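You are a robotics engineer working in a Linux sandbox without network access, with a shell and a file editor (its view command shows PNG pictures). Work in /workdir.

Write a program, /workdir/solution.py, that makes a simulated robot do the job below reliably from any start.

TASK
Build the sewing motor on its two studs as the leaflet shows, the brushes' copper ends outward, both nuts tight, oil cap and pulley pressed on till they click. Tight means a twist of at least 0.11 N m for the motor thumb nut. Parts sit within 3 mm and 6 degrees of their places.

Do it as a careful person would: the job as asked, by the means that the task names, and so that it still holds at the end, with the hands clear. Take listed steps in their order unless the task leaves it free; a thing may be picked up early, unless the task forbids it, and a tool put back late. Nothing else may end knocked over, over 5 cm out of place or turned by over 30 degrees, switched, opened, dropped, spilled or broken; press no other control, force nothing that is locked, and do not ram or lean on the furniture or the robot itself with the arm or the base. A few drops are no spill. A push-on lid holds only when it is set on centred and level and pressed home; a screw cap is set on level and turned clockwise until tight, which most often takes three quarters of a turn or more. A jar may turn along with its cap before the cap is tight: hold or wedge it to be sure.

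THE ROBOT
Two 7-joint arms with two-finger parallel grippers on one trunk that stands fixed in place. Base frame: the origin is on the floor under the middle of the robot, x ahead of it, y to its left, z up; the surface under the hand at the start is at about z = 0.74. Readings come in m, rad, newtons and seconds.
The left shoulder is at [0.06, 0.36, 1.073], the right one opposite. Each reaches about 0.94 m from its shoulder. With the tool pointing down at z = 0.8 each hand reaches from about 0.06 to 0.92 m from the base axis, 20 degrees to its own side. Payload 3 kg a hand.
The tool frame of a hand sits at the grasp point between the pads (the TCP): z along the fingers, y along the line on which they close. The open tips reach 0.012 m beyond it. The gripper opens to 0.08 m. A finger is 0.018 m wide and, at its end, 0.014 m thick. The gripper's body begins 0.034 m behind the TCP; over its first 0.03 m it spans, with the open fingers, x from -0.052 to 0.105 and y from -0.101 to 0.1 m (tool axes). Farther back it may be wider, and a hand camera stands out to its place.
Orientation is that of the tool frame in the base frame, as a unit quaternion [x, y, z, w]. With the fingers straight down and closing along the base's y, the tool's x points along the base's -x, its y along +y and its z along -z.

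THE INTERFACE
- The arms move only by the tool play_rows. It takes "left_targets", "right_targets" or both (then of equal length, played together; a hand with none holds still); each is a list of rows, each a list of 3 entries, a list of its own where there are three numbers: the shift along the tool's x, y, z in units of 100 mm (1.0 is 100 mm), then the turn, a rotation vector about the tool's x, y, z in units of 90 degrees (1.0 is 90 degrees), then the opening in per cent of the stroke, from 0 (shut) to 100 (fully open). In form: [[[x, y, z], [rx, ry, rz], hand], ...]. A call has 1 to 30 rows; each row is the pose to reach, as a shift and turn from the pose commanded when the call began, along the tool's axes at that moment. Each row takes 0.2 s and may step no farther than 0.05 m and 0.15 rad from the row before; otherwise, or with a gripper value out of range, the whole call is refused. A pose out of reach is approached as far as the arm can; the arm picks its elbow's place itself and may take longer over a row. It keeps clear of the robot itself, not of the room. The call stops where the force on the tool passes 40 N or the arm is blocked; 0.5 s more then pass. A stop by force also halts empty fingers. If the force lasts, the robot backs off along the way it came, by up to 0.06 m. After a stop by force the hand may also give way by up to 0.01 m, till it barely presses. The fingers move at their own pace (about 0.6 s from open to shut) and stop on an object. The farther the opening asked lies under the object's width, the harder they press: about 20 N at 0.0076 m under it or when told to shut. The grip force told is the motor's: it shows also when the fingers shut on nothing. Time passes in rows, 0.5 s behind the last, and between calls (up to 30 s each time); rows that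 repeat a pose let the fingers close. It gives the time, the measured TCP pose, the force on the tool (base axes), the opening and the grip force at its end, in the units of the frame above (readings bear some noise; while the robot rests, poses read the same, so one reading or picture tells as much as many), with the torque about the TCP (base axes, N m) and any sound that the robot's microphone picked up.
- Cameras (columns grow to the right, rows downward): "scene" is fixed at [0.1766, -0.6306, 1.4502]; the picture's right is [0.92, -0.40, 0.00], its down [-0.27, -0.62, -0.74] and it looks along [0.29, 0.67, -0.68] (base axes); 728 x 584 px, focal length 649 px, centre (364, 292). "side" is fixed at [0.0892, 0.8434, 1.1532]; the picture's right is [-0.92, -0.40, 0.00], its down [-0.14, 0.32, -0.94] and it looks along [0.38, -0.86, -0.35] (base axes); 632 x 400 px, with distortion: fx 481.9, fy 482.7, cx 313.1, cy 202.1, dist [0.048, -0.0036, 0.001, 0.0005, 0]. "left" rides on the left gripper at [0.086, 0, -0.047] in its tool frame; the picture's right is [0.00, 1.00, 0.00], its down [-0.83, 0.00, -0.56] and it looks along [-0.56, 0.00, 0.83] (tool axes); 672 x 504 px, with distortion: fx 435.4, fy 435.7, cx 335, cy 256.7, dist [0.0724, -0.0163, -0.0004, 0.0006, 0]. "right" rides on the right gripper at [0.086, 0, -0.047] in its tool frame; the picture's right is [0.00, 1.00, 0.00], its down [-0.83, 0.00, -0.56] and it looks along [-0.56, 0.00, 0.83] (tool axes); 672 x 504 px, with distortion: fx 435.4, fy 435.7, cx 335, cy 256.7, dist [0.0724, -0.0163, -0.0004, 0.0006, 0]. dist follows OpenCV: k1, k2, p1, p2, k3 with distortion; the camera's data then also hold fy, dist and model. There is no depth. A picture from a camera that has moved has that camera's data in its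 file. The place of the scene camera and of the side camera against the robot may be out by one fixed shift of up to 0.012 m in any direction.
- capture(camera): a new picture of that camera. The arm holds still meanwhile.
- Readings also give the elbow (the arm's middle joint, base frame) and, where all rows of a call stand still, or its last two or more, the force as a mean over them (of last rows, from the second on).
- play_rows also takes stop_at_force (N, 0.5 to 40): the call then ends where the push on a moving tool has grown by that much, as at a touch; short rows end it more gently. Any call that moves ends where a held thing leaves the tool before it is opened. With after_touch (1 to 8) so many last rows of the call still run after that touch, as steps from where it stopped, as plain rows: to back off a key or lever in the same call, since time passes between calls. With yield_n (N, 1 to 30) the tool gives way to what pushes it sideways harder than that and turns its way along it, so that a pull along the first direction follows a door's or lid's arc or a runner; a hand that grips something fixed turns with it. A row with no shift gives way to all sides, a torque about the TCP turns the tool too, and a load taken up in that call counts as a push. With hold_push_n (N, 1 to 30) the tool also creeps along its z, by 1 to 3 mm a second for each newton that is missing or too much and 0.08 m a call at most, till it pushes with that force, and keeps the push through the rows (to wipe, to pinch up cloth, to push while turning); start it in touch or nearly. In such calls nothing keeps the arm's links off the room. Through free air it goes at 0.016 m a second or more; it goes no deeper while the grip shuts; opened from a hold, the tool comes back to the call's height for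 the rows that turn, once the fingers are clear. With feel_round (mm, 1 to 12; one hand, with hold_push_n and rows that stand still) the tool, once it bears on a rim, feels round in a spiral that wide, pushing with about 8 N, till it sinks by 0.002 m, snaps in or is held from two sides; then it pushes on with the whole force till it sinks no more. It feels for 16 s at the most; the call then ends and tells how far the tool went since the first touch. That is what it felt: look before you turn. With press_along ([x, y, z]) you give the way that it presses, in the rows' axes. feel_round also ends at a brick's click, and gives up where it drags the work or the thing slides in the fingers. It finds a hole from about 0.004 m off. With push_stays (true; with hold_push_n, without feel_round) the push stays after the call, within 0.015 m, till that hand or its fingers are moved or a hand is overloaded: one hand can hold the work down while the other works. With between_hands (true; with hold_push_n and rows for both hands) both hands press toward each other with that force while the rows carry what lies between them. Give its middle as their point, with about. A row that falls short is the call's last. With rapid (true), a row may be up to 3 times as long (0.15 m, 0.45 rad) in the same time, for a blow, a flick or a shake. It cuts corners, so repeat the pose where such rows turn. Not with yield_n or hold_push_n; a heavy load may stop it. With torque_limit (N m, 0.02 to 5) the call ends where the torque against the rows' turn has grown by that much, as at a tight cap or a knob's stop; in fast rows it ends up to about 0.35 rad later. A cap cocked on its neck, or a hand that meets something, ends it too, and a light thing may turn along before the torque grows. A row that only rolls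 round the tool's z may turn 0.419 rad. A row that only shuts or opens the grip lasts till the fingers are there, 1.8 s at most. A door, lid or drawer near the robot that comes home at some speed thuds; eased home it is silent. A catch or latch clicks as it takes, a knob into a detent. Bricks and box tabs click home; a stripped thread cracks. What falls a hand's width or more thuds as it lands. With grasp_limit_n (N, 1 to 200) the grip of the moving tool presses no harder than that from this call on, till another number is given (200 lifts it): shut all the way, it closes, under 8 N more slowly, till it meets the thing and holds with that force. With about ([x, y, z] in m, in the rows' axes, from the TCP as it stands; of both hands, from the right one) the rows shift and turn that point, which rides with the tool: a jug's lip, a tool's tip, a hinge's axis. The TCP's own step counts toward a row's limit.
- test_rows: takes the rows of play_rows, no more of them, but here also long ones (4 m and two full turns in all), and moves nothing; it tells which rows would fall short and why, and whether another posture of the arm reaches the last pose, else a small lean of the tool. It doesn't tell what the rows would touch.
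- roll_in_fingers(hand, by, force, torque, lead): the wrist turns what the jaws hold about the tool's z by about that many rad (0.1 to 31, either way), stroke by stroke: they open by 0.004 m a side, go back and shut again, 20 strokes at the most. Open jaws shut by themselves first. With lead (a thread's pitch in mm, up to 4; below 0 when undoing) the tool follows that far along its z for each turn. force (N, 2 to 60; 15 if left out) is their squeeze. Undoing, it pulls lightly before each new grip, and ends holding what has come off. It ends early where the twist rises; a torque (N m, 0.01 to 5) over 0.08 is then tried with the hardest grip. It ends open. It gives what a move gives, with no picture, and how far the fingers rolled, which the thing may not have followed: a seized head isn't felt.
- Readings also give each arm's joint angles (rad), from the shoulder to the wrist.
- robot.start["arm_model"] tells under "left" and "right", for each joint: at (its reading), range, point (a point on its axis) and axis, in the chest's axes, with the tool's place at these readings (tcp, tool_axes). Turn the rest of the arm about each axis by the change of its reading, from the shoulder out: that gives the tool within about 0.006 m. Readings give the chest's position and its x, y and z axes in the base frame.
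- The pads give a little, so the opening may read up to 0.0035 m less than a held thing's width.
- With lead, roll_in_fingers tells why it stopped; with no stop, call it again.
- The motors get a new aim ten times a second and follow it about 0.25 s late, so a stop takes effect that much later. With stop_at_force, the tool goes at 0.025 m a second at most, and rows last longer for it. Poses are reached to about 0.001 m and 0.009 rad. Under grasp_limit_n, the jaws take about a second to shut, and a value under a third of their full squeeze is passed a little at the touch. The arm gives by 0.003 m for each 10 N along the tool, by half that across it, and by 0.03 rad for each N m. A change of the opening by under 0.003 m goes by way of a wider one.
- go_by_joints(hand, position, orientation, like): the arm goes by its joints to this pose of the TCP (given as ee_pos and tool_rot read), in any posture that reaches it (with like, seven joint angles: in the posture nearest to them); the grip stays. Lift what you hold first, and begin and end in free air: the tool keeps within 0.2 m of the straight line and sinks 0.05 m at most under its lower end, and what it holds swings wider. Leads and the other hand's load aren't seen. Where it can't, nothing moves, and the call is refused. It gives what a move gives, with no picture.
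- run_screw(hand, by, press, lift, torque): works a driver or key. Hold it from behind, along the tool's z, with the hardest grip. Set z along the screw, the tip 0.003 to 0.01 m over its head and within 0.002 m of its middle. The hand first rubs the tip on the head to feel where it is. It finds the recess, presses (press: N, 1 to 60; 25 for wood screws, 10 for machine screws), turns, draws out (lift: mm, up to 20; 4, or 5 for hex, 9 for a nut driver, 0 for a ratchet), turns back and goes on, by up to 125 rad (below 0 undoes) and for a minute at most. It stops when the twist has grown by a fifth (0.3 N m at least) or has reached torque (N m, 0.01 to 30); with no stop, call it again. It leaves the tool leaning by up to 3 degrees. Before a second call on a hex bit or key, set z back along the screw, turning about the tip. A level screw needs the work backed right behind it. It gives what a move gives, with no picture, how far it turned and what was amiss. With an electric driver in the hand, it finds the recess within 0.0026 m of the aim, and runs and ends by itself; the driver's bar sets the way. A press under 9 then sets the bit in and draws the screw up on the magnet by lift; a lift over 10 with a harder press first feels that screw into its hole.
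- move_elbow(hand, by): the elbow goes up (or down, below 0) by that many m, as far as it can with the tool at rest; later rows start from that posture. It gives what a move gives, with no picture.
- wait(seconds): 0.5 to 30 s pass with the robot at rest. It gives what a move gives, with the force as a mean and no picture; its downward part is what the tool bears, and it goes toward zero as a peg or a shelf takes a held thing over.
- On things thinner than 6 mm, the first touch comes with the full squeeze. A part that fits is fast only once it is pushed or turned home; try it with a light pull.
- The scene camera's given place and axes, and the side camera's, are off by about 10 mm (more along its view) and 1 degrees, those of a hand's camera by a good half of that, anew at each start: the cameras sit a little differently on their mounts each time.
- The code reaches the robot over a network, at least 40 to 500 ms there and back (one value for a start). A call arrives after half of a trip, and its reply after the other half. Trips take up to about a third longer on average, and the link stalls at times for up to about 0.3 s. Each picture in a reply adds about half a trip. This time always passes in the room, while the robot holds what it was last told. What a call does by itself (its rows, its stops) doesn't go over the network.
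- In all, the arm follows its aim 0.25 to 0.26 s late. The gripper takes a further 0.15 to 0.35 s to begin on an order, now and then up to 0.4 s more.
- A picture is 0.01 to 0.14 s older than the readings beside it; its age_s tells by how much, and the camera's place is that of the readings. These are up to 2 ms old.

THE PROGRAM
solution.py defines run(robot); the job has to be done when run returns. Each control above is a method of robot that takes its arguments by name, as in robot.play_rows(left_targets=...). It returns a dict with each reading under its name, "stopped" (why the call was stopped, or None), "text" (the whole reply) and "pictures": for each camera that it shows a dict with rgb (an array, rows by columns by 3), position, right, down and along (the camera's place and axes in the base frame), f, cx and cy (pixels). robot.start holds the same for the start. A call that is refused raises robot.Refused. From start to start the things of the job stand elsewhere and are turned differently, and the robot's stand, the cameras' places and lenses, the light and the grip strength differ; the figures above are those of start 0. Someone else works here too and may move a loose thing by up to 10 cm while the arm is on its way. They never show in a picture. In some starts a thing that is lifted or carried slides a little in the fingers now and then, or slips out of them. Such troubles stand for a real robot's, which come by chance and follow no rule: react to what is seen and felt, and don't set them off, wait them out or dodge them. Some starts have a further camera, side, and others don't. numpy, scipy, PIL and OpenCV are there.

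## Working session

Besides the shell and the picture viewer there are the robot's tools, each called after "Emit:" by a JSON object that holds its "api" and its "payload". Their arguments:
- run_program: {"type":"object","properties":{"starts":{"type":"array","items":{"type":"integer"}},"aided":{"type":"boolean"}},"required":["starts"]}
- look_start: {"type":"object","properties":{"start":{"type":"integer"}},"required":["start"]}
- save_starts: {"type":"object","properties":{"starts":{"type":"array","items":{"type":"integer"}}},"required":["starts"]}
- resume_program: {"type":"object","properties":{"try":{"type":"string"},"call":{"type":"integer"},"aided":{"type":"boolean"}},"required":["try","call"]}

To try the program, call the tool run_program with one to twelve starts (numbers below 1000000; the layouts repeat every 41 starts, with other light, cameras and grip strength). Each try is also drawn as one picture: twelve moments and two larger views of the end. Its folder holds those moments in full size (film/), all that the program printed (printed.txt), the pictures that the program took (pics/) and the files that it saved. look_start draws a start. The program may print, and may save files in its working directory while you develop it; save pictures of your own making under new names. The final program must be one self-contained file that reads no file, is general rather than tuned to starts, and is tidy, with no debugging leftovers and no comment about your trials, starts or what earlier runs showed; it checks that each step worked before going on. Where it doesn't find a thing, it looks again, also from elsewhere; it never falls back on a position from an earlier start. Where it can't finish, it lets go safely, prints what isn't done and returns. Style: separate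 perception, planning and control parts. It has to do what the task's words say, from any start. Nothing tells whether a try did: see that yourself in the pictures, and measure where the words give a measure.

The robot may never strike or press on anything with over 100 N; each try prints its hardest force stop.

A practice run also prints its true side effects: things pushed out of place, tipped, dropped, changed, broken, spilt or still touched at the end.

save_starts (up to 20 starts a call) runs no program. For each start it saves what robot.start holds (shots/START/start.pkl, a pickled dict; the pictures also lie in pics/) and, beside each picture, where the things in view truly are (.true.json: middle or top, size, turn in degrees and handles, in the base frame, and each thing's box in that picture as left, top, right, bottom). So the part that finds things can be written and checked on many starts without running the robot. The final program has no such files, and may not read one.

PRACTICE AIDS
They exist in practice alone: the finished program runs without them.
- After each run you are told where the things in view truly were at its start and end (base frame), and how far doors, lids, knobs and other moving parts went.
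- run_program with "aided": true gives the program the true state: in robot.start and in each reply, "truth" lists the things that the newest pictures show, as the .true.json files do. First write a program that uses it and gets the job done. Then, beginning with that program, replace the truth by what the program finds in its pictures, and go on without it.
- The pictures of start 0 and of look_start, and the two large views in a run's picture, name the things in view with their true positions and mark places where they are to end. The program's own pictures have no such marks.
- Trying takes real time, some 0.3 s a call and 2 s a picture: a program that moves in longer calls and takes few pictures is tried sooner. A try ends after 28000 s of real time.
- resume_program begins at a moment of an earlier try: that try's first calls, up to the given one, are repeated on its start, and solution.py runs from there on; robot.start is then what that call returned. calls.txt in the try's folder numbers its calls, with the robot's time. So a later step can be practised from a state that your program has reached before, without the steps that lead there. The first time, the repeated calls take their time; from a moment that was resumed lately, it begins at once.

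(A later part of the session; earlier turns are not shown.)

```bash
cd /workdir; sed -n 141,343p src/n_job.py
```

```text
    def line_up(self, arm, step):
        """Brings the load to just over its way in; gives the opening that will free it."""
        for made_sure in (False, True):
            half, seat = plan_seating(self.room, arm, self.motor, step)
            arm.travel(self.room, seat.hover, seat.posture)
            miss, seen = self.sight_motor(arm, step)
            if made_sure or (seen and np.linalg.norm(miss) < 0.015):
                break
            self.bench.find_motor(arm)
        heading = wrap(yaw_of(self.motor.way_in(step)) + half * np.pi - yaw_of(arm.aim))
        over = nudged(arm.aim, np.r_[miss, Z * heading])
        arm.go(over)
        arm.way_out = seat.opening, over
        height = max(step.entry + 0.003 + arm.load.in_hand[2, 3], LOWEST_BETWEEN_STUDS)
        low = self.push_home(arm, height, GENTLY, 0)
        for tries in range(14 if low else 0):
            miss = self.sight_motor(arm, step)[0]
            if low and np.linalg.norm(miss) < step.play * (1 + tries / 10):
                return seat.opening
            low = arm.shift(miss, height)
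        arm.missed.append(seat.hover)
        raise Trouble("the %s can't be lined up" % step.name)

    def insert(self, arm, step):
        """Brings the load home from just over its way in; True if the hand has felt it arrive, False if it has to drop the rest."""
        hang = arm.load.in_hand[2, 3]
        height = self.motor.seat(step)[2, 3] + hang
        if step.kind in SNAP_ON:
            arrived = self.push_home(arm, height + 0.003, FIRMLY, 0)
            if arrived:
                arm.move(shifted(arm.aim, Z * (height - 0.007 - arm.aim[2, 3])), pace=0.002, stop_at_force=SNAPPING)
        elif step.kind is NUT:
            arrived = self.push_home(arm, height + 0.0045, 5)
            if arrived:
                self.screw_down(arm, step, height)
        elif arm.aim[2, 3] > LOWEST_BETWEEN_STUDS + 0.001:
            if step.over_shaft and self.push_home(arm, step.entry + hang - 0.006, FIRMLY, 0):
                arm.move(shifted(arm.aim, (self.motor.seat(step) - self.motor.way_in(step))[:3, 3]), stop_at_force=GENTLY)
            arrived = self.push_home(arm, max(height, LOWEST_BETWEEN_STUDS + 0.0015), FIRMLY)
        else:
            return False
        if not arrived:
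            raise Trouble("the %s didn't go in" % step.name)
        return True

    def screw_down(self, arm, step, height):
        """Runs the nut down stroke by stroke till it is seated, and twists it tight."""
        middle = frame([*((arm.pose @ arm.load.in_hand) + arm.aim - arm.pose)[:2, 3], height], arm.aim[:3, :3])
        start = middle @ upright((0, 0, 0), -STROKE / 2)
        arm.load = None

        def stopped_by(twist, angle=STROKE, pace=10 * DEG):
            """Grips the nut anew and turns it, by pace a row; True if it resists with that twist."""
            back = line_between(arm.aim, start, 5)
            arm.play([(arm.aim, NUT_OPENING)] + [(pose, NUT_OPENING) for pose in back] + [(start, NUT_OPENING), (start, 0)])
            if not 0.012 < arm.width < 0.021:
                raise Slipped("the fingers lost the %s" % step.name, middle[:3, 3])
            turned = line_between(arm.aim, start @ upright(Z * 0.0008, angle), round(angle / pace))
            return not arm.play([(pose, 0) for pose in turned], torque_limit=twist)

        seated = any(stopped_by(SEATED) and stopped_by(SEATED, 40 * DEG, 4 * DEG) for _ in range(40))
        tight = seated and (sum(stopped_by(TIGHTER, 40 * DEG, 2 * DEG) for _ in range(3)) > 1 or stopped_by(TIGHT, 40 * DEG, 2 * DEG))
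        if not tight:
            self.faults.append("the %s doesn't resist with the twist that makes it tight" % step.name)
        arm.grip(NUT_OPENING)
        arm.move(middle)

    def press_down(self, arm, step):
        """Presses on a part of the motor with the fingertips."""
        planned, seat = self.motor.seat(step), plan_seating(self.room, arm, self.motor, step)[1]
        arm.travel(self.room, seat.hover, seat.posture, step.straddle)
        measure_motor(arm.look(), self.motor)
        over = shifted(arm.aim, (self.motor.way_in(step) - planned)[:3, 3] * [1, 1, 0])
        arm.go(over)
        arm.way_out = step.straddle, over
        height = max(planned[2, 3] + FINGER_TIP, LOWEST_BETWEEN_STUDS)
        arm.move(shifted(over, Z * (height - over[2, 3])), pace=0.005, stop_at_force=SNAPPING if step.kind in SNAP_ON else FIRMLY)

    def fit(self, arm, step):
        """Puts the load on the motor, and makes sure that it sits in its place."""
        view, felt, place, arm.heard = None, False, self.motor.base.middle, ""
        try:
            opening = self.line_up(arm, step)
            felt = self.insert(arm, step)
            arm.grip(0.021 if step.kind is BRUSH else min(opening, arm.width + 0.009))
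            arm.way_out = arm.opening, arm.way_out[1]
            arm.move(shifted(arm.aim, Z * min(0.045, arm.way_out[1][2, 3] - arm.aim[2, 3])), pace=0.015)
            view = arm.look()
        except Slipped as slip:
            if np.linalg.norm((slip.place - place)[:2]) > 0.05:
                raise
            print("%s: %s" % (step.name, slip))
        arm.withdraw()
        for pressed in range(3):
            part = self.bench.inspect(arm, step, view)
            if part.merit < (0.12 if felt else LIKELY):
                raise Trouble("the %s isn't in its place" % step.name, place)
            home = self.motor.is_home(part, step) and (step.kind not in SNAP_ON or "snap" in arm.heard)
            if home or pressed == 2:
                break
            view = None
            try:
                self.press_down(arm, step)
            except Trouble as trouble:
                print("%s: %s" % (step.name, trouble))
            arm.withdraw()
        if not home:
            self.faults.append("the %s doesn't seem to be home" % step.name)
        self.motor.parts.append(part)
        self.room.parts.append(part)

    def transfer(self, plan, step=None):
        """Carries out a plan; True if that has fitted the step's part."""
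        if self.take(plan):
            if not plan.put:
                self.fit(plan.arm, step)
                return True
            self.set_down(plan.arm, plan.hold, plan.put, plan.down)
        return False

    def uncover(self, kind):
        """Moves a large part elsewhere (the armature: into its stand), and looks where it lay."""
        for part in self.bench.loose(kind):
            plan = None if part.on_peg else plan_shift(self.room, self.bench.arms, self.motor, part, kind is ARMATURE)
            if plan:
                self.transfer(plan)
                self.bench.look_near(part.middle)

    def searches(self):
        """Ways to find a missing part, in the order in which to try them."""
        looks = [functools.partial(self.bench.look_everywhere, turn_number) for turn_number in range(4)]
        moves = [functools.partial(self.uncover, kind) for kind in (ARMATURE, SHIELD, PLATE, FIELD)]
        return iter([looks[0], moves[0], *looks[1:3], *moves[1:], looks[3]])

    def recover(self, trouble):
        """Frees the hands after a trouble, and looks at what it may have changed."""
        for arm in self.bench.arms:
            self.free_hand(arm)
        if trouble.place is not None:
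            self.bench.look_near(trouble.place)

    def complete(self, step):
        """Tries till a step is done; False if it can't be."""
        trouble, told, searches = None, [], self.searches()
        for _ in range(24):
            try:
                if trouble:
                    self.recover(trouble)
                    trouble = None
                if self.bench.loose(step.kind):
                    if self.attempt(step):
                        return True
                elif search := next(searches, None):
                    search()
                else:
                    print("%s: it isn't to be found" % step.name)
                    break
            except Trouble as error:
                print("%s: %s" % (step.name, error))
                trouble = error
                told.append(str(error))
                if told.count(told[-1]) > 5:
                    break
        return False

    def attempt(self, step):
        return self.transfer(plan_step(self.room, self.bench.arms, self.motor, step, self.bench.loose(step.kind)), step)

    def clear_away(self):
        """Sets down what the hands still hold, and takes them clear of the work."""
        for arm in sorted(self.bench.arms, key=lambda arm: arm.parked):
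            for _ in range(3):
                try:
                    self.free_hand(arm)
                    arm.park(self.room)
                except Trouble as trouble:
                    print(trouble)


def build(bench):
    """Fits the parts that are still missing, and tells what is left undone."""
    builder = Builder(bench)
    try:
        for step in STEPS[len(bench.motor.parts) - 1:]:
            if not builder.complete(step):
                break
    finally:
        builder.clear_away()
        undone = builder.faults + ["the %s isn't fitted" % step.name for step in STEPS[len(bench.motor.parts) - 1:]]
        print("Not done: " + "; ".join(undone) if undone else "The motor is built.")


def run(robot):
    bench = Bench(robot)
    for heading in (0, 90, 45):
        try:
            bench.survey(heading * DEG)
        except Trouble as trouble:
            print(trouble)
        else:
            return build(bench)
    print("Not done: nothing is fitted, since the board and the motor's base weren't found.")
```

```bash
cd /workdir; cat src/i_grip.py
```

```text
# ======================================================================================
# Planning: how to take a part, and where to set it down
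# ======================================================================================

HOVER = 0.05


class Pinch:
    """Two opposite faces that the fingers may close on, and the places of touch midway between them (part frame)."""

    def __init__(self, azimuth, width, along, heights, cost=0):
        self.azimuth, self.width, self.cost = azimuth * DEG, width * MM, cost
        self.across = turn(Z * self.azimuth) @ Y
        self.touch = apply(upright((0, 0, 0), self.azimuth), MM * np.array([(x, 0, z) for x in along for z in heights]))


def all_round(width, *bands, azimuths=range(0, 180, 15), cost=0):
    heights = np.concatenate([np.arange(low, high + 0.1) for low, high in bands])
    return [Pinch(azimuth, width, [0], heights, cost) for azimuth in azimuths]


def flats_and_ends(along, flats, ends):
    return [Pinch(0, 53.8, along, flats)] + all_round(67.8, ends, azimuths=range(50, 131, 20))


# The first pinch of a kind is the one by which it is fitted; for round parts they all are alike.
PINCHES = {BUSH: all_round(15.9, (0.7, 12.7)), WICK: all_round(28, (0.4, 6.4)), FAN: all_round(39.6, (0.3, 7.3)),
           WASHER: all_round(15.9, (0.2, 3.2)), CAP: all_round(33.8, (0.4, 7.4)), SLEEVE: all_round(11.7, (0.4, 9.4)),
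           NUT: all_round(17.8, (5, 12.8)), PULLEY: all_round(21.9, (0, 2), (10, 14)),
           ARMATURE: all_round(33.8, (40, 62)) + all_round(6.2, (82, 100), azimuths=[0], cost=6) + all_round(6.2, (102, 120), azimuths=[0], cost=9),
           PLATE: flats_and_ends((-3, 0, 3), (0.5, 2, 4, 6), (0.5, 15.5)),
           FIELD: flats_and_ends((-8, -4, 0, 4, 8), range(12, 41, 4), (12, 41)),
           SHIELD: flats_and_ends((-8, -4, 0, 4, 8), (19.5, 22, 24.5), (4, 24)),
           BRUSH: [Pinch(0, 15.7, (-2.8, -1, 1, 2.8), (3.5, 5.5, 7.5, 9.5, 11.5)), Pinch(90, 5.8, (-4, -2, 0, 2, 4), range(1, 12, 2))]}


class Hold:
    """How the tool sits on a part (in the part's frame), the width between the pads, and how the part is to be set down."""

    def __init__(self, tool, width, cost=0.0, down=None, askew=False):
        self.tool, self.width, self.cost, self.down, self.askew = tool, width, cost, down, askew


class Stop:
    """A tool pose to go to, the pose from which it is approached (hover), and the arm's posture there."""

    def __init__(self, index, pose, hover, posture, opening, cost):
        self.index, self.pose, self.hover, self.posture, self.opening, self.cost = index, pose, hover, posture, opening, cost


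class Transfer:
    """One arm takes a part; it then fits it, or (with put) sets it down at the pose down."""

    def __init__(self, arm, part, hold, pick, put=None, down=None):
        self.arm, self.part, self.hold, self.pick, self.put, self.down = arm, part, hold, pick, put, down


def squared(part):
    """A part's pose; that of a round one turned about its axis so that its y is level."""
    if part.kind.period or tilt_of(part.pose) % np.pi < 0.5 * DEG:
        return part.pose
    return part.pose @ upright((0, 0, 0), np.arctan2(-part.pose[2, 1], -part.pose[2, 0]))


def stops(room, arm, poses, hovers, costs, widths, ignore=(), load=None):
    """Those of the poses that the arm reaches and that leave room for open fingers, roughly the best first."""
    poses, hovers = np.array(poses), np.array(hovers)
    costs = costs + dislike(arm, hovers)
    for width in set(widths):
        alike = np.flatnonzero(np.array(widths) == width)
        costs[alike[room.fixed_gap(poses[alike], hand_boxes(width + 4 * MM)) < 0.8 * MM]] = np.inf
    usable = np.flatnonzero(np.isfinite(costs))
    if not len(usable):
        return
    Q, effort = arm.chain.postures(poses[usable], arm.joints)
    waiting = []
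    for k in np.argsort(effort + costs[usable])[:np.isfinite(effort).sum()]:
        index, cost = usable[k], effort[k] + costs[usable[k]]
        while waiting and waiting[0].cost <= cost:
            yield waiting.pop(0)
        path = np.array([poses[index], *line_between(poses[index], hovers[index], 4)])
        gaps = {}
        for opening in np.minimum(widths[index] + np.array([14, 9, 4.5]) * MM, FULL_OPENING):
            if room.fixed_gap(path, hand_boxes(opening)).min() > 0.8 * MM:
                gaps[opening] = min(room.parts_gap(path, hand_boxes(opening, load), ignore).min(), (opening - widths[index]) / 2)
                if gaps[opening] > 4.4 * MM:
                    break
        opening = max(gaps, key=gaps.get, default=None)
        if opening and gaps[opening] > 1 * MM:
            postures, ok = arm.chain.follows(path, Q[k])
            if ok.all() and room.arm_gap(arm.chain, postures[[0, -1]], ignore).min() > 0:
                tight = 0.6 * max(0, 5 - gaps[opening] / MM)
                waiting = sorted(waiting + [Stop(index, poses[index], hovers[index], postures[-1], opening, cost + tight)],
                                 key=lambda stop: stop.cost)
    yield from waiting


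def picks(room, arm, part, holds, ignore=()):
    poses = [squared(part) @ hold.tool for hold in holds]
    return stops(room, arm, poses, [pose @ frame(Z * -HOVER) for pose in poses], [hold.cost for hold in holds],
                 [hold.width for hold in holds], [part, *ignore])


def fitting_holds(step, on_peg=True):
    """The holds by which a part can be fitted: straight from above."""
    pinches = PINCHES[step.kind][:1] if step.kind.period else [pinch for pinch in PINCHES[step.kind] if not pinch.cost]
    tips = step.tips if on_peg else max(step.tips, 1.2 * MM)
    return [Hold(frame(Z * (tips + FINGER_TIP), grip_axes(pinch.azimuth + half)) @ frame(X * -step.lead), step.width or pinch.width)
            for pinch in pinches for half in (0, np.pi)]


def seat_stops(room, arm, motor, step):
    """For the two headings along the studs' line (seat frame: 0 or half a turn): how the arm gets to the seat, if at all."""
    found = {}
    for half, hold in enumerate(fitting_holds(step)[:2]):
        pose = motor.seat(step) @ hold.tool
        pose[2, 3] = max(pose[2, 3], LOWEST_BETWEEN_STUDS)
        hover = pose.copy()
        hover[2, 3] = STUD_TOP + step.tips + FINGER_TIP + 0.027
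        stop = next(stops(room, arm, [pose], [hover], [0], [hold.width], motor.parts), None)
        if stop and step.kind is NUT:
            rolled = np.array([pose @ upright((0, 0, 0), roll) for roll in np.linspace(-STROKE, STROKE, 5) / 2])
            postures, ok = arm.chain.follows(rolled, stop.posture)
            clear = room.hand_gap(rolled, stop.opening, ignore=motor.parts).min() > 0.002
            stop = stop if ok.all() and clear and room.arm_gap(arm.chain, postures, motor.parts).min() > 0 else None
        if stop:
            found[half] = stop
    return found


def plan_seating(room, arm, motor, step):
    """How an arm gets to a step's seat with what it holds: the half turn (0 or 1) and the stop."""
    seats = seat_stops(room, arm, motor, step)
    if step.kind is BRUSH and arm.load:
        seats = {half: stop for half, stop in seats.items() if (arm.load.in_hand[0, 0] < 0) == half}
    if not seats:
        raise Trouble("the %s arm doesn't reach the motor" % arm.side)
    return min(seats.items(), key=lambda seat: seat[1].cost)


def plan_fitting(room, seats, step, part, ignore=(), most=np.inf):
    """The best way to take a part so that it can go straight to its seat; seats has each arm's seat_stops."""
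    if tilt_of(part.pose) > 50 * DEG:
        return None
    plans = []
    for arm, reached in seats.items():
        holds = [hold for k, hold in enumerate(fitting_holds(step, part.on_peg)) if reached and (step.kind is not BRUSH or k in reached)]
        pick = next(picks(room, arm, part, holds, ignore), None) if holds else None
        if pick and pick.cost < most:
            cost = pick.cost + min(stop.cost for stop in reached.values()) + 0.7 * arm.parked
            plans.append((cost, Transfer(arm, part, holds[pick.index], pick)))
    return min(plans, key=lambda plan: plan[0], default=(0, None))[1]


def rightings(part, pinch):
    """How a part may be turned about a pinch to be set down: upright, or on its side if it is upside down.

    It may be let go somewhat short of that, to settle by itself. Gives pairs of its axes when set down and a cost.
    """
    up = squared(part)[2, :3]
    angle = np.arctan2(np.cross(up, Z) @ pinch.across, up[2])
    shorts = (0,) if part.kind is ARMATURE else (0, 7, 14, 21)
    if abs(angle) < 135 * DEG:
        return [(turn(pinch.across * np.sign(angle) * short * DEG), short / 5) for short in shorts]
    sides = [side for side in (1, -1) for rest in part.kind.rests if abs(rest[2, 2]) < 0.5
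             and (not part.kind.period or turn(pinch.across * side * np.pi / 2)[2] @ rest[2] > 0.9)]
    return [(turn(pinch.across * side * (90 + short) * DEG), short / 7) for side in sides for short in shorts]


def levelled(R):
    """The axes that a part takes when it is let go on level ground."""
    axis = R[:, 2]
    return swing(axis, axis * ([0, 0, 1] if abs(axis[2]) > 0.7 else [1, 1, 0])) @ R


def seat_pads(room, part, pinch, width, axes, down, lift):
    """Where the pads cover most of a pinch while the tips clear the ground, both as the part lies and as it is set down."""
    pose, centre = squared(part), pinch.touch.mean(0)
    grid = np.array(list(itertools.product(np.arange(-8, 8.1, 1), [0], np.arange(-20, 2, 0.5)))) * MM
    touch = ((pinch.touch - centre) @ axes)[None] - grid[:, None]
    covered = (np.abs(touch[..., 0]) < 7.5 * MM) & (touch[..., 2] > -4 * MM) & (touch[..., 2] < FINGER_TIP - 0.6 * MM)
    spans = [np.where(covered, touch[..., k], -1).max(1) - np.where(covered, touch[..., k], 1).min(1) for k in (0, 2)]
    span = np.where(covered.any(1), np.hypot(*spans), 0)
    tips = centre + (grid[:, None] + box_corners(hand_boxes(width + 6 * MM)[:1])) @ axes.T
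    clear = (room.headroom(apply(pose, tips)).min(1) > 1.0 * MM) & ((tips @ down[2]).min(1) + lift > (part.shape.points @ down[2]).min() + 0.6 * MM)
    merit = np.where(clear & (span > 3 * MM), np.minimum(span, 0.012) - 0.25 * np.abs(grid[:, 0]) - 0.05 * np.abs(grid[:, 2] + 0.004), -1)
    k = merit.argmax()
    return frame(centre + axes @ grid[k], axes), 250 * (0.012 - merit[k]) if merit[k] > 0 else np.inf


def shifting_holds(room, part, righting, askew):
    """The holds by which a part can be set down elsewhere: as it lies, or (righting) standing better than that.

    With askew, the fingers meet the part at a slant, as they have to in tight places.
    """
    holds, R = [], squared(part)[:3, :3]
    in_stand = righting and part.kind is ARMATURE
    skews = [(0, 0)]
    if askew:
        skews = [(12, 0), (-12, 0)] + [(0, a) for a in (15, -15, 30, -30) if part.kind is BRUSH or abs(R[2, 2]) < 0.5]
    leans = (0, -14, 20) if askew else (0, 15, -12, -20, -29, 30, 39, 47)
    as_it_lies = [(levelled(R), 0)] + [(R, 4)] * bool(8 * DEG < tilt_of(R) < 25 * DEG)
    for pinch, (roll, twist), sign in itertools.product(PINCHES[part.kind], np.array(skews) * DEG, (1, -1)):
        y = sign * pinch.across
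        level = abs(R[2] @ y)
        if level > (0.47 if part.kind.period or abs(R[2, 2]) > 0.5 else 0.03):
            continue
        z = unit(-R[2] + (R[2] @ y) * y)
        square = np.c_[np.cross(y, z), y, z] @ turn(Z * twist) @ turn(X * roll)
        width = pinch.width + min(np.ptp(part.shape.points @ z), 0.016) * np.sin(abs(roll)) + 0.016 * np.sin(abs(twist))
        for lean in np.array(leans) * DEG:
            axes = square @ turn(Y * lean)
            for down, cost in rightings(part, pinch) if righting else as_it_lies:
                put_lean = np.arctan2((down @ axes)[2, 0], -(down @ axes)[2, 2])
                if -(50 if in_stand else 30.5) * DEG < put_lean < (79 if in_stand else 48.5) * DEG:
                    tool, grip_cost = seat_pads(room, part, pinch, width, axes, down, STAND_DEPTH if in_stand else 0)
                    cost += grip_cost + pinch.cost + 2 * (lean ** 2 + put_lean ** 2 + level) + 4 * abs(twist)
                    if cost < np.inf and box_gap(hand_boxes(width)[3:], apply(inverse(tool), part.shape.points)) > 0.003:
                        holds.append(Hold(tool, width, cost, down, askew))
    return holds


def free_spots(room, part, motor, arms):
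    """A few places on the board with room round them, within easy reach of the arms."""
    x, y = np.meshgrid(*[np.arange(0.05 - half, half - 0.045, 0.02) for half in BOARD_HALF])
    spots = apply(room.board, np.c_[x.ravel(), y.ravel(), 0 * x.ravel()])
    cost = 2 * np.linalg.norm(spots - motor.base.middle, axis=1) + 25 * np.maximum(0.13 - room.leaflet_gap(spots), 0)
    for other in room.parts:
        gap = np.linalg.norm((spots - other.middle)[:, :2], axis=1) - other.footprint - part.footprint
        wanted = 0.11 if other.top > BOARD_Z + 0.06 else 0.05
        cost += np.where(gap < 0.015, np.inf, 40 * np.maximum(wanted - gap, 0))
    for arm in arms:
        cost += 20 * np.maximum(np.abs(np.linalg.norm((spots - arm.chain.pivots[0])[:, :2], axis=1) - 0.54) - 0.12, 0)
    chosen = []
    for spot in spots[np.argsort(cost)[:np.isfinite(cost).sum()]]:
        if len(chosen) < 4 and all(np.linalg.norm(spot - other) > 0.05 for other in chosen):
            chosen.append(spot)
    return chosen


def plan_put(room, arm, part, hold, spots, then=lambda down: True, ignore=()):
    """Where to set down a part that is held so: (stop, the part's pose there) or None; then has to agree to that pose."""
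    yaws = np.arange(0, 360, 30) * DEG
    if part.kind is ARMATURE and tilt_of(hold.down) < 50 * DEG:
        downs = [upright(room.berths[0].pose[:3, 3], yaw) for yaw in yaws]
    else:
        downs = [room.rest_pose(part.shape, turn(Z * yaw) @ hold.down, spot) for spot in spots for yaw in yaws]
    lowest = apply(downs[0] @ hold.tool, box_corners(hand_boxes(hold.width + 14 * MM)))[:, 2].min() - BOARD_Z
    poses = [shifted(down @ hold.tool, Z * np.clip(0.001 - lowest, 0.0005, 0.008)) for down in downs]
    options = stops(room, arm, poses, [shifted(pose, Z * 0.04) for pose in poses], 0.4 * (np.arange(len(poses)) // len(yaws)),
                    [hold.width] * len(poses), [part, *ignore])
    for stop in itertools.islice(options, 4):
        if then(downs[stop.index]):
            return stop, downs[stop.index]
    return None


def plan_unloading(room, arm, motor, hold=None):
    """Where to set down what an arm holds: turned as hold has it if that can be, else much as it hangs in an upright hand."""
    load = arm.load
    part = Part(load.kind, arm.pose @ load.in_hand)
    spots = free_spots(room, part, motor, [arm])
    for down in ([hold.down] if hold else []) + [levelled(grip_axes(0, lean * DEG) @ load.in_hand[:3, :3]) for lean in (0, 30, -20)]:
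        put = plan_put(room, arm, part, Hold(inverse(load.in_hand), load.width + 1.2 * MM, down=down), spots) if spots else None
        if put:
            return put
    raise Trouble("no place to set down the %s" % load.kind.name)


def plan_lowering(room, arm):
    """The pose that an arm's load takes on the ground straight below it; None if something is in the way."""
    pose = arm.pose @ arm.load.in_hand
    down = room.rest_pose(arm.load.shape, pose[:3, :3], apply(pose, arm.load.shape.middle))
    way = line_between(arm.pose, shifted(down @ inverse(arm.load.in_hand), Z * 0.005), 12)
    standing = arm.load.kind is ARMATURE and tilt_of(down) < 50 * DEG
    return None if standing or room.hand_gap(way, arm.width + 0.006, arm.load_points).min() < 0 else down


def plan_shift(room, arms, motor, part, righting, askew=False, fitters=(), then=lambda down: True, ignore=()):
    """A way to take a part and set it down with room round it (the armature, when it is righted: in its stand)."""
    holds = shifting_holds(room, part, righting, askew)
    streams = [zip(picks(room, arm, part, holds, ignore), itertools.repeat(arm)) for arm in arms] if holds else []
    for pick, arm in itertools.islice(heapq.merge(*streams, key=lambda option: option[0].cost), 12):
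        spots = free_spots(room, part, motor, [arm] if arm in fitters else [arm, *fitters[:1]])
        put = plan_put(room, arm, part, holds[pick.index], spots, then, ignore) if spots else None
        if put:
            return Transfer(arm, part, holds[pick.index], pick, *put)
    return None


def plan_step(room, arms, motor, step, parts):
    """The next transfer towards fitting one of the parts: straight to its seat, else to a better place, else clearing a neighbour away."""
    seats = {arm: seat_stops(room, arm, motor, step) for arm in arms}
    fitters = [arm for arm in arms if seats[arm]]
    if not fitters:
        raise Trouble("no arm reaches the motor")

    def shift(part, ignore=()):
        def can_go_on(down):
            there = Part(part.kind, settled(room, part.shape, down))
            if tilt_of(down) < 50 * DEG:
                return plan_fitting(room, seats, step, there, [part])
            return plan_shift(room, arms, motor, there, True, fitters=fitters, ignore=[part])

        ways = [(True, False)] * bool(tilt_of(part.pose) > 50 * DEG) + [(False, False), (False, True)]
        return first(plan_shift(room, arms, motor, part, righting, askew, fitters, can_go_on, ignore) for righting, askew in ways)

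    def clearing(part):
        near = sorted((other for other in room.parts if other is not part and other.kind in PINCHES and other not in motor.parts
                       and not other.on_peg), key=lambda other: np.linalg.norm(other.middle - part.middle) - other.shape.radius)
        return first(plan_shift(room, arms, motor, other, False, askew) for other in near[:3]
                     if plan_fitting(room, seats, step, part, [other]) or shift(part, [other]) for askew in (False, True))

    parts = sorted(parts, key=lambda part: -part.merit)
    easy, any_way = (functools.partial(plan_fitting, room, seats, step, most=most) for most in (5.5, np.inf))
    plan = first(way(part) for way in (easy, shift, any_way, clearing) for part in parts)
    if plan is None:
        raise Trouble("no way to take the %s" % step.kind.name, parts[0].middle)
    return plan


def settled(room, shape, down):
    """How a shape that is let go at a slant will come to lie."""
    return down if tilt_of(down) < 0.5 * DEG else room.rest_pose(shape, levelled(down[:3, :3]), apply(down, shape.middle))
```

```bash
cd /workdir; cat src/g_room.py src/h_route.py src/k_arm.py
```

```text
# ======================================================================================
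# Planning: clearance
# ======================================================================================

COLUMN, ARMS_APART = 0.105, 0.215


def polyline(*corners):
    return np.vstack([np.linspace(a, b, int(np.linalg.norm(np.subtract(a, b)) / 0.002)) for a, b in zip(corners, corners[1:])])


# The upper edges of the board and of the bins at its ends, in the board's frame.
RIMS = np.vstack([polyline(*[(*BOARD_HALF * corner, 0) for corner in [(1, 1), (1, -1), (-1, -1), (-1, 1), (1, 1)]])]
                 + [polyline(*[(BIN_FRONT + x, s * (BIN_SIDE + y), BIN_TOP - BOARD_Z) for x, y in [(0.25, 0), (0.01, 0), (0, 0.01), (0, 0.25)]])
                    for s in (1, -1)])


def box_gap(boxes, points):
    """How far the nearest of the points (tool frame) stays outside the boxes."""
    x, y, z = points[:, 0], np.abs(points[:, 1]), points[:, 2]
    (x0, y0, z0), (x1, y1, z1) = boxes.astype(points.dtype).transpose(1, 2, 0)[..., None]
    out = np.maximum(np.maximum(x0 - x, x - x1), np.maximum(z0 - z, z - z1))
    return np.maximum(out, np.maximum(np.where(y0 > 0, y0, -1) - y, y - y1)).min(initial=np.inf)


class Room:
    """The board, the leaflet behind it, the space left to the bins and the walls, and the parts known so far."""

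    def __init__(self):
        self.board = None
        self.leaflet = None
        self.parts = []
        self.berths = []

    def set_stand(self, stand):
        """The first of the berths, where parts sit on something of the board's own, is that of the armature in its stand."""
        self.berths.insert(0, Part(ARMATURE, stand.pose @ frame(Z * (stand.shape.high[2] - STAND_DEPTH)), on_peg=True))

    def lift(self, part):
        """Takes a part out of the room; the peg that it sat on stays."""
        self.parts.remove(part)
        if part.on_peg and part.kind is not ARMATURE:
            self.parts.append(Part(EMPTY_PEG, frame([*part.pose[:2, 3], BOARD_Z]), on_peg=True))
            self.berths.append(part)

    def put_back(self, part):
        """Enters a part that sits in its berth again."""
        self.parts = [other for other in self.parts if other.kind is not EMPTY_PEG
                      or np.linalg.norm(other.middle - part.middle) > 0.02] + [part]

    def board_gap(self, points):
        """How far points lie outside the board's outline (below 0: within)."""
        return (np.abs(apply(inverse(self.board), points)[..., :2]) - BOARD_HALF).max(-1)

    def may_hold(self, point):
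        """Whether a loose part may lie there."""
        return self.board_gap(point) < 0.11 and apply(inverse(self.board), point)[0] > TABLE_FRONT

    def parking(self, side):
        """Where the hand of that side (1: left) waits."""
        middle = 0 if self.board is None else side * self.board[1, 3]
        return np.array([0.35, side * min(0.66, middle + TABLE_HALF - 0.125), 1.13])

    def floor(self, points, spread=0.0):
        return np.where(self.board_gap(points) < spread, BOARD_Z, TABLE_Z)

    def edge_hinge(self, point):
        """The axis about which a thing at point tips off the nearest edge of the board."""
        local = apply(inverse(self.board), point)[:2]
        edge = np.argmax(np.abs(local) - BOARD_HALF)
        return np.cross(Z, self.board[:3, edge] * np.sign(local[edge]))

    def rest_pose(self, shape, R, xy, level=None):
        """The pose of a shape that is turned by R and set down with its middle over xy."""
        place = np.array([*xy[:2], 0])
        place[2] = (level or self.floor(place)) - ((shape.points - shape.middle) @ R[2]).min()
        return frame(place - R @ shape.middle, R)

    def leaflet_gap(self, points):
        """How far points stay from the leaflet; while that isn't measured, it is given all the room it may need."""
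        if self.leaflet is None:
            foot, half = self.board @ frame(X * (BOARD_HALF[0] + 0.01)), BOARD_HALF[1]
        else:
            foot, half = self.leaflet, LEAFLET_HALF
        local, z = apply(inverse(foot), points), points[..., 2]
        before = (z - TABLE_Z) * np.sin(LEAFLET_LEAN) - local[..., 0] * np.cos(LEAFLET_LEAN)
        return np.maximum(np.maximum(before, np.abs(local[..., 1]) - half), z - LEAFLET_TOP)

    def headroom(self, points):
        """How far points stay from the fixed things."""
        z = points[..., 2]
        if self.board is None:
            return z - LEAFLET_TOP
        local = apply(inverse(self.board), points)
        beyond = np.abs(local[..., 1]) - BIN_SIDE
        within = np.minimum(local[..., 0] - BIN_FRONT, beyond)
        bins = np.minimum(np.maximum(-within, z - BIN_TOP - np.clip(within - 0.025, 0, 0.04)), np.maximum(0.16 - beyond, z - BIN_TOP))
        walls = TABLE_HALF - np.abs(local[..., 1])
        return np.min([self.leaflet_gap(points) - 0.006, bins, walls, z - self.floor(points, 1.5 * MM)], axis=0)

    def points(self, near, reach, ignore=()):
        """The surface points of the parts that come within reach of any of the places near."""
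        clouds = [apply(p.pose, p.shape.skin) for p in self.parts if p not in ignore
                  and np.linalg.norm(near - p.middle, axis=-1).min() < reach + p.shape.radius]
        return np.vstack(clouds + [np.zeros((0, 3))]).astype(np.float32)

    def fixed_gap(self, poses, boxes):
        """For tool poses (n x 4 x 4): the room between the boxes of the hand and the fixed things."""
        corners = box_corners(boxes) @ poses[:, :3, :3].transpose(0, 2, 1) + poses[:, None, :3, 3]
        gap = np.minimum(self.headroom(corners), np.linalg.norm(corners[:, :, None, :2] - SHOULDERS, axis=-1).min(2) - COLUMN).min(1)
        for k in np.flatnonzero((corners[..., 2].min(1) < BIN_TOP + 0.02) & (gap > 0)):
            rims = apply(inverse(poses[k]) @ self.board, RIMS)
            gap[k] = min(gap[k], box_gap(boxes, rims[(np.abs(rims).max(1) < 0.21) & (rims[:, 2] < 0.04)]))
        return gap

    def parts_gap(self, poses, boxes, ignore=()):
        """For tool poses: the room between the boxes of the hand and the parts, up to 0.03."""
        R, p = poses[:, :3, :3].astype(np.float32), poses[:, None, :3, 3].astype(np.float32)
        points = self.points(poses[:, :3, 3] - 0.07 * poses[:, :3, 2], 0.2, ignore)
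        lowest = (box_corners(boxes) @ R.transpose(0, 2, 1) + p)[..., 2].min(1)
        return np.array([min(0.03, box_gap(boxes, (points[points[:, 2] > lowest[k] - 0.03] - p[k]) @ R[k])) for k in range(len(poses))])

    def hand_gap(self, poses, opening, load=None, ignore=()):
        """For tool poses: the room round the hand and its load (points in the tool frame)."""
        boxes = hand_boxes(opening, load)
        gap = self.fixed_gap(poses, boxes)
        return np.minimum(gap, self.parts_gap(poses, boxes, ignore)) if gap.min() > -0.002 else gap

    def arm_gap(self, chain, Q, ignore=()):
        """For postures Q: the room round the forearm and the wrist, which also keep off the other arm where it is parked."""
        centres, radii = chain.balls(Q)
        rim = centres[:, :, None] + radii[:, None, None] * unit([-Z, X - Z, X, Y - Z, -Y - Z])
        other = np.array([SHOULDERS[0] * [1, -chain.side], self.parking(-chain.side)[:2]])
        apart = np.linalg.norm(centres[:, -2:, None, :2] - other, axis=-1).min((1, 2)) - ARMS_APART
        gap = np.minimum(self.headroom(rim).min((1, 2)), apart)
        tall = self.points(centres.reshape(-1, 3), radii.max() + 0.03, ignore)[::3]
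        if len(tall):
            for k in range(len(Q)):
                gap[k] = min(gap[k], (np.linalg.norm(tall[:, None] - centres[k], axis=-1) - radii).min())
        return gap


# ======================================================================================
# Planning: routes and looks
# ======================================================================================

def line_between(A, B, count):
    """Poses evenly spread from A (left out) to B."""
    step = np.r_[B[:3, 3] - A[:3, 3], turn_vector(B[:3, :3] @ A[:3, :3].T)]
    return np.array([nudged(A, step * k / count) for k in range(1, count + 1)])


def nearest_on(path, pose):
    """The pose on a path of poses that is most like the given one."""
    fine = [path[0]] + [between for A, B in zip(path, path[1:]) for between in line_between(A, B, 24)]
    return min(fine, key=lambda other: np.linalg.norm((other - pose)[:3] * [0.05, 0.05, 0.05, 1]))


def dislike(arm, poses):
    """An extra cost for the poses at which the arm has failed before, and a smaller one for others at those places."""
    cost = np.zeros(len(poses))
    for missed in arm.missed:
        apart = np.linalg.norm((poses - missed)[:, :3], axis=1)
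        cost += (apart[:, 3] < 0.03) * (2 + 3 * (apart[:, :3].max(1) < 0.5))
    return cost


def swing_is_clear(room, arm, start, end):
    """Whether the arm can go by its joints from one posture to another."""
    Q = start + np.linspace(0, 1, 8 + int(12 * np.abs(end - start).max()))[:, None] * (end - start)
    poses = arm.chain.tools(Q)
    path = poses[:, :3, 3]
    chord = unit(path[-1] - path[0])
    along = np.clip((path - path[0]) @ chord, 0, np.linalg.norm(path[-1] - path[0]))
    if np.linalg.norm(path - path[0] - along[:, None] * chord, axis=1).max() > 0.17 or path[:, 2].min() < min(path[0, 2], path[-1, 2]) - 0.04:
        return False
    lowest = (box_corners(hand_boxes(arm.span, arm.load_points)) @ poses[:, 2, :3].T + path[:, 2]).min(0)
    under_way = np.minimum(*(np.linalg.norm((path - path[k])[:, :2], axis=1) for k in (0, -1))) > 0.02
    if np.any(under_way & (lowest < BOARD_Z + 0.058)):
        return False
    gap = room.hand_gap(poses, arm.span, arm.load_points)
    least = np.clip(gap[[0, -1]] - 0.001, [-0.002, 0], 0.004) if lowest.min() > BOARD_Z + 0.1 else [0.004, 0.004]
    if np.any(gap < np.minimum(0.02, (least + 0.04 * np.abs(Q[:, None] - [start, end]).max(2)).min(1))):
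        return False
    gap = room.arm_gap(arm.chain, Q)
    return gap.min() > min(0, gap[0] - 0.002)


def postures_over(arm, point):
    """Postures with the hand upright and high over a point, the easiest first."""
    Q, cost = arm.chain.postures(np.array([frame([*point[:2], 1.06], grip_axes(heading)) for heading in ANY_HEADING]), arm.joints)
    return list(Q[np.argsort(cost)[:np.isfinite(cost).sum()]])


def ways_up(room, arm, pose, posture):
    """The pose itself, and poses over it that the arm reaches from there in a straight line; each with its posture."""
    outward = unit((pose[:3, 3] - arm.chain.pivots[0]) * [1, 1, 0])
    found = [(pose, posture)]
    for rise in np.array([0.86, 0.895, 0.93, 0.99, 1.06, 1.13]) - pose[2, 3]:
        for reach in (0, 0.05, -0.05, 0.1) if rise > 0.01 else ():
            line = line_between(pose, shifted(pose, Z * rise + reach * outward), 10 if reach else 4)
            Q, ok = arm.chain.follows(line, posture)
            gap = room.hand_gap(np.array([pose, *line]), arm.span, arm.load_points) if ok.all() else None
            if ok.all() and gap.min() > min(0.002, gap[0] - 0.002):
                found.append((line[-1], Q[-1]))
                break
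    return found


def plan_route(room, arm, goal, posture):
    """Legs to the goal: (pose, None) goes straight, (pose, posture) goes by the joints."""
    def legs(up, down, via=()):
        return [(up[0], None)] * (up is not ups[0]) + list(via) + [down] + [(goal, None)] * (down is not downs[0])

    def effort(pair):
        heights = [end[0][2, 3] * (end is not ends[0]) for end, ends in zip(pair, (ups, downs))]
        return round(max(heights), 3), sum(heights)

    ups, downs = ways_up(room, arm, arm.aim, arm.joints), ways_up(room, arm, goal, posture)
    for up, down in sorted(itertools.product(ups, downs), key=effort):
        if swing_is_clear(room, arm, up[1], down[1]):
            return legs(up, down)
    middles = [(ups[-1][1] + downs[-1][1]) / 2 - lift * np.eye(7)[1] for lift in (0, 0.12, 0.25)]
    for via in middles + postures_over(arm, arm.aim[:3, 3]) + postures_over(arm, goal[:3, 3]):
        up = first(up for up in ups if swing_is_clear(room, arm, up[1], via))
        down = up and first(down for down in downs if swing_is_clear(room, arm, via, down[1]))
        if down:
            return legs(up, down, [(arm.chain.tools(via[None])[0], via)])
    raise Trouble("no clear way for the %s arm" % arm.side)


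def pose_that_sees(point, distance, heading, slant):
    """The tool pose whose camera sees point from distance, looking slant away from straight down."""
    R = grip_axes(heading, CAMERA_PITCH - slant)
    return frame(point - R @ (CAMERA_MOUNT[:3, 3] + distance * CAMERA_MOUNT[:3, 2]), R)


def first_clear(room, arm, poses, costs, margin=0.015):
    """The cheapest of the poses that the arm reaches with room to spare: (cost, pose, posture) or None."""
    poses = np.array(poses)
    Q, cost = arm.chain.postures(poses, arm.joints)
    cost = cost + costs + dislike(arm, poses)
    for k in np.argsort(cost)[:np.isfinite(cost).sum()]:
        if room.hand_gap(poses[k:k + 1], arm.span, arm.load_points)[0] > margin and room.arm_gap(arm.chain, Q[k:k + 1])[0] > 0.005:
            return cost[k], poses[k], Q[k]
    return None


def plan_look(room, arm, point, distance, headings, slant=0.0):
    """A look at point, as near to the wish as the arm allows: (cost, pose, posture) or None."""
    for turns, slants, backs in (((0,), (0,), (0,)), ((0, -25, 25), (0, -15, 15), (0, 0.04)),
                                 ((0, -50, 50, -90, 90, 135, -135, 180), (0, -20, 20, 35), (0, 0.05, 0.12))):
        options = list(itertools.product(headings, turns, slants, backs))
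        poses = [pose_that_sees(point, distance + back, heading + t * DEG, slant + s * DEG) for heading, t, s, back in options]
        found = first_clear(room, arm, poses, [abs(t) / 25 + abs(s) / 12 + back / 0.04 for _, t, s, back in options])
        if found:
            return found
    return None


# ======================================================================================
# Control: one arm
# ======================================================================================

class Load:
    """What a hand holds: its kind, its pose in the tool frame, and the width between the pads."""

    def __init__(self, kind, in_hand, width):
        self.kind, self.shape, self.in_hand, self.width = kind, kind.shape, in_hand, width


class Arm:
    """Moves one arm, and keeps its last readings, the pose it was told (aim) and what it holds.

    While the hand is close to something, way_out has the opening and the pose that take it clear again.
    """

    def __init__(self, robot, side):
        self.robot, self.side = robot, side
        self.chain = Chain(robot.start["arm_model"][side], np.array(robot.start["chest position"]))
        self.camera = Camera(side)
        self.load = self.way_out = None
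        self.parked = False
        self.heard = ""
        self.missed = []
        self.read(robot.start)
        self.aim = self.pose
        self.opening = min(self.width, FULL_OPENING)

    def read(self, reply):
        self.pose = frame(reply[self.side + "_ee_pos"], Rotation.from_quat(reply[self.side + "_tool_rot"]).as_matrix())
        self.joints = np.array(reply[self.side + "_joint angles"])
        self.force = np.array(reply.get(self.side + "_mean force", reply[self.side + "_force"]))
        self.width = reply[self.side + "_width"]
        self.stopped = reply.get("stopped")
        self.heard += "".join(line for line in reply.get("text", "").splitlines() if line.startswith("heard"))

    def check_load(self):
        load = self.load
        if load and (self.width < 0.002 or "left the tool" in (self.stopped or "")):
            self.grip(min(load.width + 0.004, FULL_OPENING))
            raise Slipped("the %s slipped out" % load.kind.name, self.pose[:3, 3])

    @property
    def span(self):
        """The opening to reckon with for clearance."""
        return self.width if self.load else self.opening

    @property
    def load_points(self):
        return apply(self.load.in_hand, self.load.shape.points) if self.load else None

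    def play(self, rows, **options):
        """Plays rows of (pose, opening); True if they all ran."""
        base = inverse(self.aim)
        targets = [[list((base @ pose)[:3, 3] / 0.1), list(turn_vector((base @ pose)[:3, :3]) / (np.pi / 2)),
                    float(np.clip(100 * opening / FULL_OPENING, 0, 100))] for pose, opening in rows]
        path = [self.aim] + [pose for pose, _ in rows]
        try:
            self.read(self.robot.play_rows(**{self.side + "_targets": targets}, **options))
        except self.robot.Refused as refusal:
            raise Trouble("the %s arm refused a move: %s" % (self.side, refusal))
        self.aim, self.opening = rows[-1]
        self.parked = False
        if self.stopped:
            self.aim = nearest_on(path, self.pose)
        distance, angle = gap_between(self.aim, self.pose)
        astray = np.linalg.norm(self.force) < 4 and (distance > 0.004 or angle > 0.03)
        if astray:
            self.aim = self.pose
        self.check_load()
        return not (self.stopped or astray)

    def move(self, target, pace=0.045, rest=0, opening=None, **options):
        """Goes straight to target in rows of pace metres, then rests for some rows; True if it got there."""
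        opening = self.opening if opening is None else opening
        distance, angle = gap_between(self.aim, target)
        line = line_between(self.aim, target, int(max(1, np.ceil(distance / pace), np.ceil(angle / 0.14))))
        rows = [(pose, opening) for pose in line] + [(target, opening)] * rest
        return all(self.play(rows[k:k + 30], **options) for k in range(0, len(rows), 30))

    def go(self, target, **options):
        if not self.move(target, **options):
            raise Trouble("the %s arm didn't get there (%s)" % (self.side, self.stopped or "out of reach"))

    def shift(self, by, height):
        """Shifts the tool sideways by most of that, and to a height. The arm follows no step under a millimetre, hence the hop."""
        goal = frame([*(self.aim[:2, 3] + 0.75 * by[:2]), height], self.aim[:3, :3])
        return self.play([(shifted(goal, Z * 0.0025), self.opening), (goal, self.opening)], stop_at_force=5)

    def grip(self, opening):
        if opening > 0:
            self.load = None
        self.play([(self.aim, opening)])

    def wait(self, seconds=0.5):
        self.read(self.robot.wait(seconds=seconds))
        self.check_load()

    def withdraw(self):
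        """Takes the hand clear of what it was working on."""
        if self.way_out:
            opening, pose = self.way_out
            if not self.load and abs(self.opening - opening) > 1e-4:
                self.grip(opening)
            self.way_out = None
            self.move(pose, pace=0.015)

    def swing(self, pose, joints, splits=2):
        """Goes by the joints; where the robot doesn't take that, in halves, and at last in straight pieces."""
        try:
            self.read(self.robot.go_by_joints(hand=self.side, position=list(pose[:3, 3]), like=list(joints),
                                              orientation=list(Rotation.from_matrix(pose[:3, :3]).as_quat())))
        except self.robot.Refused:
            if not splits:
                self.go(pose)
                return
            middle = (self.joints + joints) / 2
            self.swing(self.chain.tools(middle[None])[0], middle, splits - 1)
            self.swing(pose, joints, splits - 1)
            return
        self.parked = False
        self.aim = self.pose if self.stopped else pose
        self.check_load()
        if self.stopped:
            raise Trouble("the %s arm was stopped on its way (%s)" % (self.side, self.stopped))

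    def travel(self, room, goal, posture, opening=None):
        """Goes to goal by a route that keeps clear of the room; empty fingers end at the given opening."""
        if opening is not None and opening < self.opening - 1e-4:
            self.grip(opening)
        try:
            for pose, joints in plan_route(room, self, goal, posture):
                self.go(pose) if joints is None else self.swing(pose, joints)
        except Slipped:
            raise
        except Trouble:
            self.missed.append(goal)
            raise
        if opening is not None and opening > self.opening + 1e-4:
            self.grip(opening)

    def park(self, room):
        """Swings out to its own side, where the other arm doesn't come."""
        if not self.parked:
            places = [room.parking(self.chain.side) - Y * self.chain.side * inward for inward in (0, 0.07)]
            poses = [frame(place, grip_axes(heading * DEG)) for place in places for heading in range(0, 360, 45)]
            found = first_clear(room, self, poses, 2 * (np.arange(len(poses)) // 8))
            if not found:
                raise Trouble("no place to park the %s arm" % self.side)
            self.travel(room, *found[1:])
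            self.parked = True

    def look(self):
        """A picture, once the arm has come to rest."""
        self.wait()
        picture = self.robot.capture(camera=self.side)["pictures"][self.side]
        return View(picture, self.camera, self.pose[:3, 3], self.width)
```

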